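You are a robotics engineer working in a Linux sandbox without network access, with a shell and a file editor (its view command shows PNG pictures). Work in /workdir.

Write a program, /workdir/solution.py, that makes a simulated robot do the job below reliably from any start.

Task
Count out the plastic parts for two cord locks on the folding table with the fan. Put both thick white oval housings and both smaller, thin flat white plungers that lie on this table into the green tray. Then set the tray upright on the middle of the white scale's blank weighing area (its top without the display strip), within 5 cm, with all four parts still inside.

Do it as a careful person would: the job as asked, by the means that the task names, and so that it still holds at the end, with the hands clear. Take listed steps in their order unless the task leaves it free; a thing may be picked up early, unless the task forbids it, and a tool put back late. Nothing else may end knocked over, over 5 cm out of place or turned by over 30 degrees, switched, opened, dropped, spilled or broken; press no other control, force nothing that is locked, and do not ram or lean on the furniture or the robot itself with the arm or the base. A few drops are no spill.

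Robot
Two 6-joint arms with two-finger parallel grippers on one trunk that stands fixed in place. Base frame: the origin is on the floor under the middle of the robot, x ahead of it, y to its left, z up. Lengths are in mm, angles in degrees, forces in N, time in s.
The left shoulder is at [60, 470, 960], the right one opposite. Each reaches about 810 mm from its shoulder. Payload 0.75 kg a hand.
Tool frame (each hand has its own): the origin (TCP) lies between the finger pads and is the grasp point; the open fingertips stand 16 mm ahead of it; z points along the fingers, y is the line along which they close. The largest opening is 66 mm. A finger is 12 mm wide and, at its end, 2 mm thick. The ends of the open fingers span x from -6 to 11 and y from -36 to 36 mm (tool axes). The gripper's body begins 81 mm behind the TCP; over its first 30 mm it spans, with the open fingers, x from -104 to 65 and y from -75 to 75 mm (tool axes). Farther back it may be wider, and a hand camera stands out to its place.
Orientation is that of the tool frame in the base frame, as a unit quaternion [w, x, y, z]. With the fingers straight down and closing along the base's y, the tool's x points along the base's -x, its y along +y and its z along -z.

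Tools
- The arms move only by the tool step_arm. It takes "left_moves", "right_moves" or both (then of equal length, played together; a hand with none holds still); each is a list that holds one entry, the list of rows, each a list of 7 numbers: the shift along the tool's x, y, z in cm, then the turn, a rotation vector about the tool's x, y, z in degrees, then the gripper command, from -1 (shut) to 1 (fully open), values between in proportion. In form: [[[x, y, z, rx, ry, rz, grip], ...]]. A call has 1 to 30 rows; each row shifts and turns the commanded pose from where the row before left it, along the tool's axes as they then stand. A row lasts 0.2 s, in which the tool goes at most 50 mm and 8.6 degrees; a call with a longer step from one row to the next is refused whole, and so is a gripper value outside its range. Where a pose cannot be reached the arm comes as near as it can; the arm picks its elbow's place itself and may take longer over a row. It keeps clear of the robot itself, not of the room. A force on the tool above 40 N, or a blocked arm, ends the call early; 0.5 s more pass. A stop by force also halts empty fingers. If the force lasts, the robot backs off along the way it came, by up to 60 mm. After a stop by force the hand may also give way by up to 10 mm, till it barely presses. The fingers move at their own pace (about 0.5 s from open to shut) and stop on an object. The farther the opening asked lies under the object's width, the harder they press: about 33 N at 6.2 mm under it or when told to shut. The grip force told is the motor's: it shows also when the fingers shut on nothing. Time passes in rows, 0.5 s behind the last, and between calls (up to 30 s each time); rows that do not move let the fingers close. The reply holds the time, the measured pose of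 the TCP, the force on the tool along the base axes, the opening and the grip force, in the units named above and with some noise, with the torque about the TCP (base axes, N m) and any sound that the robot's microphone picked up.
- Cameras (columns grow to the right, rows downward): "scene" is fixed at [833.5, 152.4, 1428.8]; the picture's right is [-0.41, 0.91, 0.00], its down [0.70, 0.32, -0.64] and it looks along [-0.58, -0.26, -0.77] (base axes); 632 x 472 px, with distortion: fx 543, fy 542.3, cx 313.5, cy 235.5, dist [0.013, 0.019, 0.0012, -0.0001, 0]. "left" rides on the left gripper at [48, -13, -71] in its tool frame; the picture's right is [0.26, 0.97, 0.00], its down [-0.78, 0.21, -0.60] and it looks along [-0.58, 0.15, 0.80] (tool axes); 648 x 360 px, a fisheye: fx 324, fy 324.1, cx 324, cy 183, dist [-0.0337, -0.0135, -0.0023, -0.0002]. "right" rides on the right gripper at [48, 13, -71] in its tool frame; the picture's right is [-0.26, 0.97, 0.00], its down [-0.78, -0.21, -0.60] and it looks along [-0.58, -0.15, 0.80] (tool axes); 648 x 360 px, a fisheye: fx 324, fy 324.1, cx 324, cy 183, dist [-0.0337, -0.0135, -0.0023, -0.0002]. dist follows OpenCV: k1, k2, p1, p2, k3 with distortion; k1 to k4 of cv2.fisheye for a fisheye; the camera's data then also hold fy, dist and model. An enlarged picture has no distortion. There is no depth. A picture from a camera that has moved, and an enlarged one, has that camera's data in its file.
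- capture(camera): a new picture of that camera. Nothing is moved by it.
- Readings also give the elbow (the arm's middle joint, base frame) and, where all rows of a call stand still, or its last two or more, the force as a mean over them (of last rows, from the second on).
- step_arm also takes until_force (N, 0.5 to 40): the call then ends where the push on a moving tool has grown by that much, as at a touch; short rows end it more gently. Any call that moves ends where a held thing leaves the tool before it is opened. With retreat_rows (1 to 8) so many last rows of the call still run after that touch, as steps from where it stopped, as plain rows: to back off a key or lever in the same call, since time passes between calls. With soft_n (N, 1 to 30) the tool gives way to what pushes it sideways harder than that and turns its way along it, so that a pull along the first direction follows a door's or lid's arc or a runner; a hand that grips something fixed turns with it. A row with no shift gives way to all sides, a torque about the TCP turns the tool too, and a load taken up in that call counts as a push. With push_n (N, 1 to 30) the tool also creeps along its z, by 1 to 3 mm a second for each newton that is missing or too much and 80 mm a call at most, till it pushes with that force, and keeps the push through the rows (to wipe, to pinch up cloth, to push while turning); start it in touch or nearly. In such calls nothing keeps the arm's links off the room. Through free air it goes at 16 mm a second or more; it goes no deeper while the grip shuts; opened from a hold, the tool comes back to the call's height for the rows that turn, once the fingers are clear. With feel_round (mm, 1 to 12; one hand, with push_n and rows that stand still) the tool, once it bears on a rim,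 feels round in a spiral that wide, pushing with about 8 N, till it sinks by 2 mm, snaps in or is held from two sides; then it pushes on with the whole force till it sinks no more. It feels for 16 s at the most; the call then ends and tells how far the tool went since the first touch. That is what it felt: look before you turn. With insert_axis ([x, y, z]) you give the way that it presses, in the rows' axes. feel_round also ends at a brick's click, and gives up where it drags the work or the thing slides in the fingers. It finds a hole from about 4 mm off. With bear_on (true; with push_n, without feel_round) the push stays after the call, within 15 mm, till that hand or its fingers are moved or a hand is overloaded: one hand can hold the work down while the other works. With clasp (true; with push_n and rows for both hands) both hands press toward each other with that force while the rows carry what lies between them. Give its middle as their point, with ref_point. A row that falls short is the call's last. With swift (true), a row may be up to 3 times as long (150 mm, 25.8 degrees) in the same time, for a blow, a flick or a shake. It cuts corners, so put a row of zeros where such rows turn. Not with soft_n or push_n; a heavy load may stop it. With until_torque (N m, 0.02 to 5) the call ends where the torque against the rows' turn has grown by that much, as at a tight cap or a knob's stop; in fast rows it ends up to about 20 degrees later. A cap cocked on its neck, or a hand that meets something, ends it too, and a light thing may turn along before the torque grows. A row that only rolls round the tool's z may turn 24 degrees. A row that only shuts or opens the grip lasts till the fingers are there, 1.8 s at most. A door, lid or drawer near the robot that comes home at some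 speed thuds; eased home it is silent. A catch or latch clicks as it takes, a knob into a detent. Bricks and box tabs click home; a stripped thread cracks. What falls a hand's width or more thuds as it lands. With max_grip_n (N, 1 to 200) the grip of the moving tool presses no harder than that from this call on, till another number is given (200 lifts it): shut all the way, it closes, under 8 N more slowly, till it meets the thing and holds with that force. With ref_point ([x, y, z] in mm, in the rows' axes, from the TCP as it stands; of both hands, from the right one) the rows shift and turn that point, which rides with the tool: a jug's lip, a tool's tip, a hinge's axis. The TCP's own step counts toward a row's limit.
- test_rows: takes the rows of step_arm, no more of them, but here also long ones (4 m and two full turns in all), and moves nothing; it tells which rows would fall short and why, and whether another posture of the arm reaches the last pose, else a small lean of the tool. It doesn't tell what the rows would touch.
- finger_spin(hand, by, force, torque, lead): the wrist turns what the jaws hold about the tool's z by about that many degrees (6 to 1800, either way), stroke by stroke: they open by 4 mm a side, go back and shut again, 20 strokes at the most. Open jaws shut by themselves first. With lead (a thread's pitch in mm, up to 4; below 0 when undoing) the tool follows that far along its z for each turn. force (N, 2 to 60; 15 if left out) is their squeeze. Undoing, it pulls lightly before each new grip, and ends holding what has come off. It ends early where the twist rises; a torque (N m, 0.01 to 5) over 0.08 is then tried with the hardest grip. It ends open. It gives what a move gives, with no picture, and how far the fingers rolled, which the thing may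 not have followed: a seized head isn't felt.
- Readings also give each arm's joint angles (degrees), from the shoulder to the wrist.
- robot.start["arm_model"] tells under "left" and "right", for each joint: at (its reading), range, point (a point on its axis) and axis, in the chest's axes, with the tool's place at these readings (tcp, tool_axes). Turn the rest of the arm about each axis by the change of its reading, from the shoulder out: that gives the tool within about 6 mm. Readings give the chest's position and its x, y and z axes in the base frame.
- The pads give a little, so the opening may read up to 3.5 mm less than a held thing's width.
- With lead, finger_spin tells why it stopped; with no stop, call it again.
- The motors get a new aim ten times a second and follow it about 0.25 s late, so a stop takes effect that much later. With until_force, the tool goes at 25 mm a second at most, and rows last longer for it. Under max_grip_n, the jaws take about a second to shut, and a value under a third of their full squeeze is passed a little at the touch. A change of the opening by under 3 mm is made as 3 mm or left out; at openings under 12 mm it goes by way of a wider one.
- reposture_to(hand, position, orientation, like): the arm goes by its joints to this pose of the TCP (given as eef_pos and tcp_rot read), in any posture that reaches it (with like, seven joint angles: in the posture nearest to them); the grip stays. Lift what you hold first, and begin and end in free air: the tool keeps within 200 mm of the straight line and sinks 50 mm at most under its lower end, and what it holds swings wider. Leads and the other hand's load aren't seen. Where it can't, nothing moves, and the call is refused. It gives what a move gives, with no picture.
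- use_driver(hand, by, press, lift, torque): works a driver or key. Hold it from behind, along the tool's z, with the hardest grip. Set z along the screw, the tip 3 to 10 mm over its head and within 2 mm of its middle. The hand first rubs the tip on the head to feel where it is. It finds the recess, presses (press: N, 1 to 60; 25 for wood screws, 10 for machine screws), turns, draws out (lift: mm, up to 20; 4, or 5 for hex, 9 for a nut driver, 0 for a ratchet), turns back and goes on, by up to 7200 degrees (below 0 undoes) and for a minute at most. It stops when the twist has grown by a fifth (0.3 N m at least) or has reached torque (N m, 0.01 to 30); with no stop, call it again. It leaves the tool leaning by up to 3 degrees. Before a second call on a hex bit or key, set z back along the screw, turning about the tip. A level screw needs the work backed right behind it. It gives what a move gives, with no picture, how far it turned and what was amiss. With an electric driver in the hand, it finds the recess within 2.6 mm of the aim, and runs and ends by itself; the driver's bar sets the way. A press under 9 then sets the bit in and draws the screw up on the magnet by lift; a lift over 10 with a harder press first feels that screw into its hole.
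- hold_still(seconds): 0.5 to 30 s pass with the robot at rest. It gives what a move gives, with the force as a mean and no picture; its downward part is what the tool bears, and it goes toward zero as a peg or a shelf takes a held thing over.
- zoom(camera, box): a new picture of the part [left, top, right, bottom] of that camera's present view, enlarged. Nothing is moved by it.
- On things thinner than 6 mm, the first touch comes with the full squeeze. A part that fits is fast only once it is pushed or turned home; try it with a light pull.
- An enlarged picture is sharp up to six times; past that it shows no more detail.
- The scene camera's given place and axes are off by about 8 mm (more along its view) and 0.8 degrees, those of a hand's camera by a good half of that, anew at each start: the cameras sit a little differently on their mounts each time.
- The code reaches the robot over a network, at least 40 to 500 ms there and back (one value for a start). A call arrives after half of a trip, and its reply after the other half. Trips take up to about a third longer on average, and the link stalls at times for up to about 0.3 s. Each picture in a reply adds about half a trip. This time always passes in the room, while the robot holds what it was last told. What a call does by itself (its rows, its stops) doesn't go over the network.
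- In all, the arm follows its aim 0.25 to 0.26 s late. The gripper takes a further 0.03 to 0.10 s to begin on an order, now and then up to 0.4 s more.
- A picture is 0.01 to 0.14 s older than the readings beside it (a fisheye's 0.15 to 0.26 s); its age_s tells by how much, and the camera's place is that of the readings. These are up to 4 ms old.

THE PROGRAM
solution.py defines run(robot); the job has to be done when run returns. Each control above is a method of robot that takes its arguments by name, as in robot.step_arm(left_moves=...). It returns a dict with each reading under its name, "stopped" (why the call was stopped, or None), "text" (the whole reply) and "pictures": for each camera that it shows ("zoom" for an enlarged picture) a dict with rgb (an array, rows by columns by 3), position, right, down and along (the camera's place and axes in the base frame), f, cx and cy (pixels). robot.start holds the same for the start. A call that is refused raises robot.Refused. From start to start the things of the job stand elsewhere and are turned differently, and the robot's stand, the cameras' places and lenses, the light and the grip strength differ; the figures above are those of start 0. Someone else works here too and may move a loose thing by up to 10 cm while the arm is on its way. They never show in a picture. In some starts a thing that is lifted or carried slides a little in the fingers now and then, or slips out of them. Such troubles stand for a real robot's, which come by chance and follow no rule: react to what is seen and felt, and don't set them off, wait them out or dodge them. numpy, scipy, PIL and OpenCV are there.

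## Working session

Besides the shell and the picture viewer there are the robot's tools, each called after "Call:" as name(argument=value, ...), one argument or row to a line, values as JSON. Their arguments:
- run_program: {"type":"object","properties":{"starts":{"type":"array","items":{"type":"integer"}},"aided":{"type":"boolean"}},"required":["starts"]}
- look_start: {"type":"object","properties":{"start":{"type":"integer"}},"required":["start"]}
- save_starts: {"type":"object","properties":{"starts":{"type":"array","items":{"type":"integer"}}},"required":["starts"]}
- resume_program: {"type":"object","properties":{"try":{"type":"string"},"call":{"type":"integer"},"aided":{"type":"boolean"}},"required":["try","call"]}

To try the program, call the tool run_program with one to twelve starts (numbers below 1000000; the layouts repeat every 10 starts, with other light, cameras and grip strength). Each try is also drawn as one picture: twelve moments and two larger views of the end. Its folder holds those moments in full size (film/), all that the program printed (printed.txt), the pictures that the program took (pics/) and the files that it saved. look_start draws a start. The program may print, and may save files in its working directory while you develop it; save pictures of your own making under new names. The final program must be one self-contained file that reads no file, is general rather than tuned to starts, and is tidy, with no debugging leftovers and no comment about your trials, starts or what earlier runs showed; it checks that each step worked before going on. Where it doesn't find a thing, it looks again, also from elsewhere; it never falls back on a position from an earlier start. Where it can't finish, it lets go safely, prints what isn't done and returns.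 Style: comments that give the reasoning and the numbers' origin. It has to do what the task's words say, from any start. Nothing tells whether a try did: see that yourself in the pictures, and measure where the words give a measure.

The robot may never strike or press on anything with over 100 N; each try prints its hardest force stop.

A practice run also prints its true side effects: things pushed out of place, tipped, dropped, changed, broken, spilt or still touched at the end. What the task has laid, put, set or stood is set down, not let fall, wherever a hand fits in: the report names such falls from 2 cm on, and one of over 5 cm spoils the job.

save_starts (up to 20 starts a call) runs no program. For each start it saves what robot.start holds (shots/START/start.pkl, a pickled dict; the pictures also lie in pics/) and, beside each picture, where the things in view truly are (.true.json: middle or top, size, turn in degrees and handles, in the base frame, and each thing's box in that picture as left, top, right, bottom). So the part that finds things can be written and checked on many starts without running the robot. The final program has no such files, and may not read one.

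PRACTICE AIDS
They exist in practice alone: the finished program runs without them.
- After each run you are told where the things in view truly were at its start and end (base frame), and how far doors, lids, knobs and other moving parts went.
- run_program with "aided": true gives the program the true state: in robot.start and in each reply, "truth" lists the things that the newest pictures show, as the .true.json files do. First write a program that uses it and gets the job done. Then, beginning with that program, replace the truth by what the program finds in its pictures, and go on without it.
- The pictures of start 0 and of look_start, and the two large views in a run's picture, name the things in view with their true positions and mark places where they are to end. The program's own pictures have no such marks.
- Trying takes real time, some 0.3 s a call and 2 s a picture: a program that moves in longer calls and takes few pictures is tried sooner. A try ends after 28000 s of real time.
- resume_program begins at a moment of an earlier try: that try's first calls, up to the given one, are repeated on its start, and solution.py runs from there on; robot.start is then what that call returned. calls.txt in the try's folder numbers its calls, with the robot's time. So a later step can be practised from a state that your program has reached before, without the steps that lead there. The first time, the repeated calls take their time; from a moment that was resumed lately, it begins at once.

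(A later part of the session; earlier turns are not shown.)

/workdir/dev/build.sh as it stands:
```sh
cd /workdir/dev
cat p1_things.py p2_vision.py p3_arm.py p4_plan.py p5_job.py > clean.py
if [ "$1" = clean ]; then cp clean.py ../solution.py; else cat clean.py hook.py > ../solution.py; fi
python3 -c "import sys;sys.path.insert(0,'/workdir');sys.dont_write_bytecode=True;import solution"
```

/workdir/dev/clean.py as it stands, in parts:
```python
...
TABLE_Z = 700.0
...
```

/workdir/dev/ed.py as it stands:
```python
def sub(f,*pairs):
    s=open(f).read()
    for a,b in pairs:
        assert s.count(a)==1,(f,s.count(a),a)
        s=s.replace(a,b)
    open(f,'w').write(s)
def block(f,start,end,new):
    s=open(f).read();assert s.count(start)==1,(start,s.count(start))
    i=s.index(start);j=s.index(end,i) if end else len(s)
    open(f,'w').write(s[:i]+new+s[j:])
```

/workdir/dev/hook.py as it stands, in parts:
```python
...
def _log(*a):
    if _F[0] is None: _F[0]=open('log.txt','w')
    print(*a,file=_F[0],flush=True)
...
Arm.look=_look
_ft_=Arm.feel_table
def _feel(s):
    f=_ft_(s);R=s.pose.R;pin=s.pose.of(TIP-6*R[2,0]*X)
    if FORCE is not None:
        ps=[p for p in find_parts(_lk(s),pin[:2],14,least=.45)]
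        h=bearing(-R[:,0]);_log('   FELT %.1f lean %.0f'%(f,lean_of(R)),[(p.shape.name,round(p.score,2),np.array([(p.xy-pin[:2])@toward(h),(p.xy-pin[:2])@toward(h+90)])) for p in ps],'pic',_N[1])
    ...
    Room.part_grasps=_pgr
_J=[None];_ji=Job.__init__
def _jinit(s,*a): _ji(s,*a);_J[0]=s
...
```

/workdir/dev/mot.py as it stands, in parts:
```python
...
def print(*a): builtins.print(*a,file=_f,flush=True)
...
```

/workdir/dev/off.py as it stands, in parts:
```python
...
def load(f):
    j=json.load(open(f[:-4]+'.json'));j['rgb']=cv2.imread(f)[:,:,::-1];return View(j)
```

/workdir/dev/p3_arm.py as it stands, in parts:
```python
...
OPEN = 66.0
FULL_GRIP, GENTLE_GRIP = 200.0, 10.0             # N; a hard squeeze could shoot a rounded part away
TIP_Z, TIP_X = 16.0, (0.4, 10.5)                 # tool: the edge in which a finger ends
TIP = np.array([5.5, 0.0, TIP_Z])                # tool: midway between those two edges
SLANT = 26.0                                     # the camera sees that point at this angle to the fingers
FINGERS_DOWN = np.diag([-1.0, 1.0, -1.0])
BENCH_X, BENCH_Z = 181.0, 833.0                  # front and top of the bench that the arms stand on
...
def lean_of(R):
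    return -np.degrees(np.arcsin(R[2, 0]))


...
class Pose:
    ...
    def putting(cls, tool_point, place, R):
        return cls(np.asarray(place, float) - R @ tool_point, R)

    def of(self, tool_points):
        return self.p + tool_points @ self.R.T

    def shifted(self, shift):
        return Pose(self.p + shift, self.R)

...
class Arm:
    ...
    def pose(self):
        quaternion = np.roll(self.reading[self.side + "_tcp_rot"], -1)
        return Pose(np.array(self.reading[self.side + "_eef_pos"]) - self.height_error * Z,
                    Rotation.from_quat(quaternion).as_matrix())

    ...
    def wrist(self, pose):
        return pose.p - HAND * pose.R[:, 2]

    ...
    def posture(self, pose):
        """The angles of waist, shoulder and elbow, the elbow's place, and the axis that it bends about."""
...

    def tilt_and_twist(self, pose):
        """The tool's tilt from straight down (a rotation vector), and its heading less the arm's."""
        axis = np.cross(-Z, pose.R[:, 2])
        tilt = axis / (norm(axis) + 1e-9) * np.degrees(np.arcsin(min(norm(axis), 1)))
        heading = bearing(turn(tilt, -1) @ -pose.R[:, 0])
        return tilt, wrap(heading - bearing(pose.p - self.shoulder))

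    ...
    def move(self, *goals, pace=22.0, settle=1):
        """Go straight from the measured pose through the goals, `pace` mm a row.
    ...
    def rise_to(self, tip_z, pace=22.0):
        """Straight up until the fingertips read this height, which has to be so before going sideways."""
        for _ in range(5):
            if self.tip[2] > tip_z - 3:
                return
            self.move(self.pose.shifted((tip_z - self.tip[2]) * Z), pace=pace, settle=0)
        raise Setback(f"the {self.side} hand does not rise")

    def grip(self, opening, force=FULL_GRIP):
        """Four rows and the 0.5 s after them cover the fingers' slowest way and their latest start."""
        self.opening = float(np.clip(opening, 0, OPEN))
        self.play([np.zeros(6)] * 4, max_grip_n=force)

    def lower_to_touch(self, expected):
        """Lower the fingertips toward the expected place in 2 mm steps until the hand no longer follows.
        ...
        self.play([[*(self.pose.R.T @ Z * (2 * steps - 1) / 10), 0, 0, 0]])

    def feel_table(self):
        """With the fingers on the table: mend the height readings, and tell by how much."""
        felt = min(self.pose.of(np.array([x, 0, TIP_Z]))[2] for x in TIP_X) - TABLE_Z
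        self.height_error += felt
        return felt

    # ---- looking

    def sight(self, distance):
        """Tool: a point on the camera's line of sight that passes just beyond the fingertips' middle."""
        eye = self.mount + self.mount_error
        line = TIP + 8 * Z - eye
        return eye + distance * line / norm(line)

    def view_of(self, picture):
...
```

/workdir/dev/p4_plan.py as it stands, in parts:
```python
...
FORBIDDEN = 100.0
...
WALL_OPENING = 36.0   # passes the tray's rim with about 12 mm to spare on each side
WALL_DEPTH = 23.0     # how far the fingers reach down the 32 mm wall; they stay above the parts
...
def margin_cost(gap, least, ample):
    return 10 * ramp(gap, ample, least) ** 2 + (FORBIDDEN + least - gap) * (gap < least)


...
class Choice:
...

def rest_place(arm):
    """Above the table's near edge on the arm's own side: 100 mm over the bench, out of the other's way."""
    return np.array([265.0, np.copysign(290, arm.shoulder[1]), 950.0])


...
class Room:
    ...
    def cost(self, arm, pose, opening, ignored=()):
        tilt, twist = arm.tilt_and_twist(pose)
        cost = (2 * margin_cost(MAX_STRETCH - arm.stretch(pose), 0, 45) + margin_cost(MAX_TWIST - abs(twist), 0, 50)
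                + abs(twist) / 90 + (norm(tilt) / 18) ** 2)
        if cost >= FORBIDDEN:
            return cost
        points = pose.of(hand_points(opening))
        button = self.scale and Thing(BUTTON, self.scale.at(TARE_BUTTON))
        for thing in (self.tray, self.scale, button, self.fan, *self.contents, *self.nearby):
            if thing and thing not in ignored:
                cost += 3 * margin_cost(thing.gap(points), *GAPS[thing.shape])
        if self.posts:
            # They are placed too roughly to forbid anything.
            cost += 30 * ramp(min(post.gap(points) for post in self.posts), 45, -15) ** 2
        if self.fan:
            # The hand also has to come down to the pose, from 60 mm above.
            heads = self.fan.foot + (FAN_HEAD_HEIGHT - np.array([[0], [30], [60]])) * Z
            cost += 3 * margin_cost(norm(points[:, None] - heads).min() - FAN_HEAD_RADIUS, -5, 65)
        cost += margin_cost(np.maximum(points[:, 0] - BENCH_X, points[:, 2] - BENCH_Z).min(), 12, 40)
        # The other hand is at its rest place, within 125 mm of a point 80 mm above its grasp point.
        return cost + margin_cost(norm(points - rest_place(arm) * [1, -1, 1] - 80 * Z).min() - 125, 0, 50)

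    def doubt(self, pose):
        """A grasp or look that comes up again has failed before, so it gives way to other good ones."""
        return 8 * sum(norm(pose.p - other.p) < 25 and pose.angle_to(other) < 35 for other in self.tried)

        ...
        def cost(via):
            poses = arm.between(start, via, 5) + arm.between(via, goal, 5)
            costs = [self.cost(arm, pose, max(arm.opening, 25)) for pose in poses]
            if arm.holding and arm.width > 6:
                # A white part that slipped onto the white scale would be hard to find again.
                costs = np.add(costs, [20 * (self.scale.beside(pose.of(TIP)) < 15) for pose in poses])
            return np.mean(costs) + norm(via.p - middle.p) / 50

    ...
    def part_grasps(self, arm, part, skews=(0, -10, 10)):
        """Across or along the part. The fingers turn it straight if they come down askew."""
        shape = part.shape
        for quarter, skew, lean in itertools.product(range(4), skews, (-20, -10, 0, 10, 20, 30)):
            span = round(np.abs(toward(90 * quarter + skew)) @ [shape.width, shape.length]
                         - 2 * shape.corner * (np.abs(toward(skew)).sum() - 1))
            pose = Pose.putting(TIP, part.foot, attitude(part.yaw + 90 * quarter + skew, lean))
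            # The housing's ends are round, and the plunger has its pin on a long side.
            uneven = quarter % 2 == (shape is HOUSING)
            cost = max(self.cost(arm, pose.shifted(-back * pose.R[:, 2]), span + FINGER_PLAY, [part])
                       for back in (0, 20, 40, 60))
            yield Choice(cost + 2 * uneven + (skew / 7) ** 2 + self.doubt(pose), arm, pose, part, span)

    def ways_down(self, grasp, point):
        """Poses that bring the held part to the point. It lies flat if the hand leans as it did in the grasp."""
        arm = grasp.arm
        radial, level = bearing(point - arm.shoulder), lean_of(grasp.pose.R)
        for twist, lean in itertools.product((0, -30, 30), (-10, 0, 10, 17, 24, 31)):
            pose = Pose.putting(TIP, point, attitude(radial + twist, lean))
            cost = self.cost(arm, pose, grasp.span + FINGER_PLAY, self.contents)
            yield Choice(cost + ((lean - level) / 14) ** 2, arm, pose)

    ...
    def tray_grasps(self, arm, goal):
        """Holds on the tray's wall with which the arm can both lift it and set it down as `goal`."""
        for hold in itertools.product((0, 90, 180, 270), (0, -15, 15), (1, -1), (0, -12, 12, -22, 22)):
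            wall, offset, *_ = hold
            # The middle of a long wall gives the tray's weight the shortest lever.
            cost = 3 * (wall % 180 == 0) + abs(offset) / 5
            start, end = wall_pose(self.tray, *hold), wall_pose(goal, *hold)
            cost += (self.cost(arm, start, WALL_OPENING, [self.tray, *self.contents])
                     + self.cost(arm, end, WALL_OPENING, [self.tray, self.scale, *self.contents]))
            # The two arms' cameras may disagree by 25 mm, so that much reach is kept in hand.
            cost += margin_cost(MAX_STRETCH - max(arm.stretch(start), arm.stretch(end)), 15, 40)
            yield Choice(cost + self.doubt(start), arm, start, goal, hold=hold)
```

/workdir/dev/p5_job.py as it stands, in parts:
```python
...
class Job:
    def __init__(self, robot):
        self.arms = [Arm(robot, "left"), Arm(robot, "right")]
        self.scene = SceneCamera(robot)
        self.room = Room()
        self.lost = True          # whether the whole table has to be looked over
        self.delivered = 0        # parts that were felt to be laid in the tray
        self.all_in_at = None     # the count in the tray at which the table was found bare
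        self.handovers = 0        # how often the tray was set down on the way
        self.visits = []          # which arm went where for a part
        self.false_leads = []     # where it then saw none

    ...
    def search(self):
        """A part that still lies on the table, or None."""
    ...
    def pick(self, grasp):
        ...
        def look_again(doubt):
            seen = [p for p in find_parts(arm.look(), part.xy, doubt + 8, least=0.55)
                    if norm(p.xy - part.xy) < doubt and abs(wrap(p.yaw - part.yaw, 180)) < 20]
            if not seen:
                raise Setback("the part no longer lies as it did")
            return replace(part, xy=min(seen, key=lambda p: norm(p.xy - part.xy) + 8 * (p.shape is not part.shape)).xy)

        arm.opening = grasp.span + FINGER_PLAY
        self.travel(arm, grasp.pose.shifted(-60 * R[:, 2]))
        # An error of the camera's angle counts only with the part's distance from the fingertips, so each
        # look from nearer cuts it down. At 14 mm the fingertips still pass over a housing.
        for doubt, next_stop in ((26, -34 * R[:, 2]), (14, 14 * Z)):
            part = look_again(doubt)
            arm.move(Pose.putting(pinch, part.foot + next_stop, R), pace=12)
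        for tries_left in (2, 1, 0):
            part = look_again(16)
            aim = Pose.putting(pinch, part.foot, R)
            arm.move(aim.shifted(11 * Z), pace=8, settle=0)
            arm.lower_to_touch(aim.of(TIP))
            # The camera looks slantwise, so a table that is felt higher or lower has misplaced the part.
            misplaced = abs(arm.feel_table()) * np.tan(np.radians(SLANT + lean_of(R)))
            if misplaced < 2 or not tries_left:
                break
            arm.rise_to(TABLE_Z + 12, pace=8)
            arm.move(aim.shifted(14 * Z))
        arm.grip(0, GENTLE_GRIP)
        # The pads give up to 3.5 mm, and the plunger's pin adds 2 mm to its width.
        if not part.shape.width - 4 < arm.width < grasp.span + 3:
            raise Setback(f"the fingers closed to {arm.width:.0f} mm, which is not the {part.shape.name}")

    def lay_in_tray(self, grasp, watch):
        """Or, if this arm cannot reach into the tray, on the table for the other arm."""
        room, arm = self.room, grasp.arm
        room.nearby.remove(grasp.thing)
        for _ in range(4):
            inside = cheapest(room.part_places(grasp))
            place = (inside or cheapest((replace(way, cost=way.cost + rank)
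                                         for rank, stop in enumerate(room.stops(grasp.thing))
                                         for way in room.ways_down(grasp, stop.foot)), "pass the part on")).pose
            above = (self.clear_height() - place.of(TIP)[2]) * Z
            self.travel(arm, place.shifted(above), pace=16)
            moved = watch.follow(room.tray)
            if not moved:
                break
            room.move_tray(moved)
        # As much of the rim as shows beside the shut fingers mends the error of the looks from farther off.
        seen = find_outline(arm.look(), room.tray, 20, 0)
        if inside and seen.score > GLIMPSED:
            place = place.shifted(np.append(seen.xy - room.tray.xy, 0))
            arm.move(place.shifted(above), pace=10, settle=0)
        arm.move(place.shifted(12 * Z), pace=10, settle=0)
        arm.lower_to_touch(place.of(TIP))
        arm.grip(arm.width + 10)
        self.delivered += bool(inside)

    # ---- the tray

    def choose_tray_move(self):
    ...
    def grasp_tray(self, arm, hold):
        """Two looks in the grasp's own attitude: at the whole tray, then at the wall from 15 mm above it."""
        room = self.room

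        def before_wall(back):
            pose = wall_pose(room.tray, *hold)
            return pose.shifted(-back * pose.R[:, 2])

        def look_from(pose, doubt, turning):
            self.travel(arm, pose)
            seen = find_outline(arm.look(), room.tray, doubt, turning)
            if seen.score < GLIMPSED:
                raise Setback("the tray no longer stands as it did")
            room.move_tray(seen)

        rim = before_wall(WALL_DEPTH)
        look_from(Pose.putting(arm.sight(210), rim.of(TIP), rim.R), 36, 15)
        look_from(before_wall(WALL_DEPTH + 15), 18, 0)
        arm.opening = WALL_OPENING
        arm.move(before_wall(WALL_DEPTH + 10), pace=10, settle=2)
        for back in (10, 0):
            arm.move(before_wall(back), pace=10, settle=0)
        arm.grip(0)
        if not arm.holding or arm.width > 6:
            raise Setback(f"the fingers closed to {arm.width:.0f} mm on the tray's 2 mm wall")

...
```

```bash
cd /workdir; python3 - <<'E'
import re,glob,numpy as np,pickle
R=[]
for f in sorted(glob.glob('runs/01*/log.txt')):
    for l in open(f):
        m=re.search(r'HELD tip \[(.*?)\] true part (\[.*?\]) tilt (\d+) foot (\S+)',l)
        if m: R.append((float(m[1].split()[2]),eval(m[2])[2],float(m[4]),int(m[3])))
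R=np.array(R)[23:]
for n,v in(('tip',R[:,0]),('centre',R[:,1]),('centre-tip',R[:,1]-R[:,0]),('foot',R[:,2]),('tilt',R[:,3])): print(n,np.sort(v).round(0).astype(int))
s=pickle.load(open('shots/0/start.pkl','rb'));print(s['arm_model']['right']['range'],s['arm_model']['right']['at'])
E
grep -B9 'SETBACK' runs/009_start3/log.txt | cut -c1-170; grep -A12 'SETBACK stopped' runs/011_start16/log.txt | grep 'find_' | cut -c1-250;  grep -A3 'SETBACK the right hand did' runs/011_start1[36]/log.txt | cut -c1-200; sed -n '/>> carry_tray/,$p' runs/011_start*/log.txt | grep -o 'tilt [0-9]* foot 7[2-4][0-9]' | sort | uniq -c | sort -k3n | tail -8
```

```text
tip [744 746 746 746 746 747 747 748 748 748 749 749 750 750 750 751 751 751
 752 752 752 752 753]
centre [741 742 744 744 747 747 747 747 747 749 749 749 750 751 751 751 751 751
 752 752 752 752 756]
centre-tip [-8 -4 -2 -2 -2 -2 -1 -1 -1 -1 -1  0  0  0  0  0  1  1  1  2  4  5  5]
foot [736 738 740 740 741 742 742 742 742 743 744 745 745 745 745 746 746 746
 747 747 748 749 750]
tilt [ 0  1  1  2  2  2  3  3  4  5  6  8  8  8  8  8 11 29 29 32 34 35 35]
[[-175.0, 175.0], [-104.0, 70.0], [0.0, 0.0], [2.0, 178.0], [-175.0, 175.0], [-105.0, 126.0], [-175.0, 175.0]] [19.75, 27.81, 0.0, 77.49, -0.16, 75.39, 19.6]
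   move right P([ 383.6 -215.2  714. ] h41 t0) err [-2.1 -2.6 -1. ] F [-7.2 -6.   6.6] 
   find_parts pic51 -> [plunger(384,-216 y311 b0 s0.94 err[-3 -4])]
   move right P([ 383.6 -215.7  711. ] h41 t0) err [-0.6  1.2  0. ] F [-10.5  -7.6   6.1] 
   touch right [711.0, 709.2, 707.4, 706.7, 705.5, 703.4, 700.8, 699.0, 699.0, 699.0] xyerr [1.8 2.2] z 699.0 F [-7.6 -6.1  9.6]
   grip right 0 -> 16.8 P([ 384.7 -212.1  698.9] h41 t1)
>> lay_in_tray  C(0.2 right P([ 384.6 -216.7  700. ] h41 t0) 18  st419)  call 167 t=216
   cheapest -> C(14.5 right P([424.1  31.  703. ] h84 t24)   st552)
   move right P([ 384.7 -212.1  750. ] h41 t1) err [ 1.7 -2.6 -3.4] F [ 8.6  7.8 -8.3] 
!! STOP/SOUND call 169 stopped in row 8 (right hand): the held thing left the tool; the commanded pose is now the measured one []
!! SETBACK stopped in row 8 (right hand): the held thing left the tool; the commanded pose is now the measured one
>> find_again  pic59 tray(508,-34 y78 b0 s0.46 err[8 6]) call 183 t=258
   find_outline pic59 -> tray(504,-38 y78 b0 s0.47 err[4 1])
   find_parts pic60 -> [plunger(501,9 y176 b3 s0.93 err[-1  5]) housing(514,-42 y135 b3 s0.92 err[2 6]) housing(489,-69 y73 b3 s0.91 err[3 3])]
   find_parts pic62 -> [plunger(436,-176 y163 b0 s0.90 err[ 2 -7])]
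runs/011_start13/log.txt:!! SETBACK the right hand did not get where it was sent
runs/011_start13/log.txt->> next_step  call 90 t=127
runs/011_start13/log.txt->> look_into_tray  call 91 t=129
runs/011_start13/log.txt->> inspect  tray(436,1 y-4 b0 s0.47 err[0 0]) 260 call 91 t=129
--
runs/011_start16/log.txt:!! SETBACK the right hand did not get where it was sent
runs/011_start16/log.txt->> next_step  call 92 t=133
runs/011_start16/log.txt->> look_into_tray  call 93 t=135
runs/011_start16/log.txt->> inspect  tray(506,-29 y80 b0 s0.42 err[8 5]) 260 call 93 t=135
      1 tilt 8 foot 749
      2 tilt 8 foot 745
      1 tilt 11 foot 746
      1 tilt 29 foot 740
      1 tilt 29 foot 741
      1 tilt 34 foot 746
      1 tilt 35 foot 744
      1 tilt 35 foot 745
```

```bash
cd /workdir/dev; cat > e3.py <<'E'
from ed import *
block('p5_job.py','        for doubt, next_stop in ((26','        arm.grip(0, GENTLE_GRIP)','''        for doubt, next_stop in ((26, -34 * R[:, 2]), (14, 14 * Z)):
            part = look_again(doubt)
            arm.move(Pose.putting(pinch, part.foot + next_stop, R), pace=12)
        part = look_again(14)
        for tries_left in (2, 1, 0):
            aim = Pose.putting(pinch, part.foot, R)
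            arm.move(aim.shifted(11 * Z), pace=8, settle=0)
            arm.lower_to_touch(aim.of(TIP))
            # The camera looks slantwise, so only the felt height fixes the part's place. The pads have to
            # meet it within 3.5 mm of its middle, as its straight flanks are 10 mm long or less.
            arm.feel_table()
            part = look_again(16)
            if abs((part.foot - arm.pose.of(pinch))[:2] @ R[:2, 0]) < 3.5 or not tries_left:
                break
            arm.rise_to(TABLE_Z + 12, pace=8)
''')
block('p3_arm.py','    def feel_table','    # ---- looking','''    def feel_table(self):
        """With the fingers standing on the table, mend the height readings by it."""
        self.height_error += min(self.pose.of(np.array([x, 0, TIP_Z]))[2] for x in TIP_X) - TABLE_Z

''')
block('p3_arm.py','SLANT = 26','FINGERS_DOWN =','')
sub('p3_arm.py',('''    def tilt_and_twist(self''','''    def wrist_bend(self, pose):
        """How far the hand points down from the forearm's line."""
        _, elbow, axis = self.posture(pose)
        forearm, fingers = self.wrist(pose) - elbow, pose.R[:, 2]
        return np.degrees(np.arctan2(np.cross(forearm, fingers) @ axis, forearm @ fingers))

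    def tilt_and_twist(self'''))
sub('p4_plan.py',('''        if cost >= FORBIDDEN:
            return cost
''','''        # Near a straight wrist the forearm would have to roll over, and the hand lags far behind meanwhile.
        cost += margin_cost(arm.wrist_bend(pose), 12, 25)
        if cost >= FORBIDDEN:
            return cost
'''),('cost + 2 * uneven','cost + 4 * uneven'),('((lean - level) / 14) ** 2','((lean - level) / 11) ** 2'),
('''            yield Choice(cost + 4 * uneven + (skew / 7) ** 2 + self.doubt(pose), arm, pose, part, span)''',
'''            # A hand that leans back would have to tip the part to reach into the tray.
            cost += 4 * uneven + (skew / 7) ** 2 + max(-lean, 0) / 8
            yield Choice(cost + self.doubt(pose), arm, pose, part, span)'''))
sub('p5_job.py',('''        arm.lower_to_touch(place.of(TIP))
        arm.grip(arm.width + 10)
        self.delivered += bool(inside)
''','''        self.delivered += bool(inside)
        arm.lower_to_touch(place.of(TIP))
        arm.grip(arm.width + 10)
'''),("# parts that were felt to be laid in the tray","# parts that the fingers still held when deep inside the tray"))
block('hook.py','_ft_=Arm.feel_table','_J=[None];','''_ft_=Arm.feel_table
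def _feel(s):
    h=s.height_error;_ft_(s);_log('   FELT %.1f total %.1f lean %.0f'%(s.height_error-h,s.height_error,lean_of(s.pose.R)))
Arm.feel_table=_feel
''')
E
python3 e3.py && sh build.sh && python3 mock.py 0 10 0 hook && python3 mock.py 10 70 1
```

```text
10 of 10 {'fan': 22, 'beaker': 37, 'bottle': 99, 'bench': 19, 'hand': 71}
(30, 1) ok=True scale [420. 140.] tray [ 379. -129.] ['moved plunger [242. -34.]', 'sliptray'] {'the part no longer lies as it did': 1, 'slipped': 1} out[] {'fan': 4} 13s
(66, 1) ok=False scale [520. 290.] tray [502.  18.] ['moved scale [570. 310.]', 'slip3'] {'slipped': 1, 'a part is nowhere to be seen': 16} out[[448.0, -41.0]] {} 73s
58 of 60 {'fan': 4, 'beaker': 10, 'bottle': 28, 'bench': 8, 'hand': 50}
```

```bash
cd /workdir/dev; python3 mock.py 30 31 1 hook; grep -B8 -A3 NEAR /tmp/log.txt | cut -c1-170 | head -40
```

```text
(30, 1) ok=True scale [420. 140.] tray [ 379. -129.] ['moved plunger [242. -34.]', 'sliptray'] {'the part no longer lies as it did': 1, 'slipped': 1} out[] {'fan': 4} 13s
0 of 1 {'fan': 4, 'beaker': 120, 'bottle': 209, 'bench': 17, 'hand': 107}
>> search  call 15 t=0
   find_parts pic11 -> [housing(493,-191 y39 b0 s0.90)]
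>> fetch  housing(493,-191 y39 b0 s0.90) call 17 t=0
>> watch  tray(379,-129 y-76 b0 s0.70) right call 17 t=0
   find_outline pic12 -> tray(379,-128 y-76 b0 s0.70)
   find_outline pic13 -> tray(377,-129 y-76 b0 s0.70)
>> choose_grasp  right housing(493,-191 y39 b0 s0.90)  call 19 t=0
   cheapest -> C(33.5 right P([ 423.1 -220.5  782.4] h33 t20)   st373)
!! NEAR fan 4 P([ 423.1 -220.6  782.4] h33 t20)
!! NEAR fan 4 P([ 423.1 -220.6  782.4] h33 t20)
   move right P([ 423.1 -220.5  782.4] h33 t20) err [-0. -0. -0.] F [0 0 0] via P([ 320.9 -181.3  819.2] h40 t5)
   find_outline pic15 -> tray(379,-132 y-76 b0 s0.70)
   follow -> None
```

```bash
cd /workdir/dev; cat > e4.py <<'E'
from ed import *
sub('p4_plan.py',('''def rest_place(arm):''','''def wall_look(arm, pinch):
    """The pose, turned like the pinch, that sees its place on the rim and most of the tray round it."""
    return Pose.putting(arm.sight(210), pinch.of(TIP - WALL_DEPTH * Z), pinch.R)


def rest_place(arm):'''),
('''            cost += (self.cost(arm, start, WALL_OPENING, [self.tray, *self.contents])
''','''            cost += (max(self.cost(arm, start, WALL_OPENING, [self.tray, *self.contents]),
                         self.cost(arm, wall_look(arm, start), OPEN, self.contents))
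'''))
sub('p5_job.py',('''        rim = before_wall(WALL_DEPTH)
        look_from(Pose.putting(arm.sight(210), rim.of(TIP), rim.R), 36, 15)
''','''        look_from(wall_look(arm, before_wall(0)), 36, 15)
'''))
E
python3 e4.py && sh build.sh && python3 mock.py 0 10 0 hook
```

```text
10 of 10 {'fan': 22, 'beaker': 37, 'bottle': 99, 'bench': 19, 'hand': 71}
```

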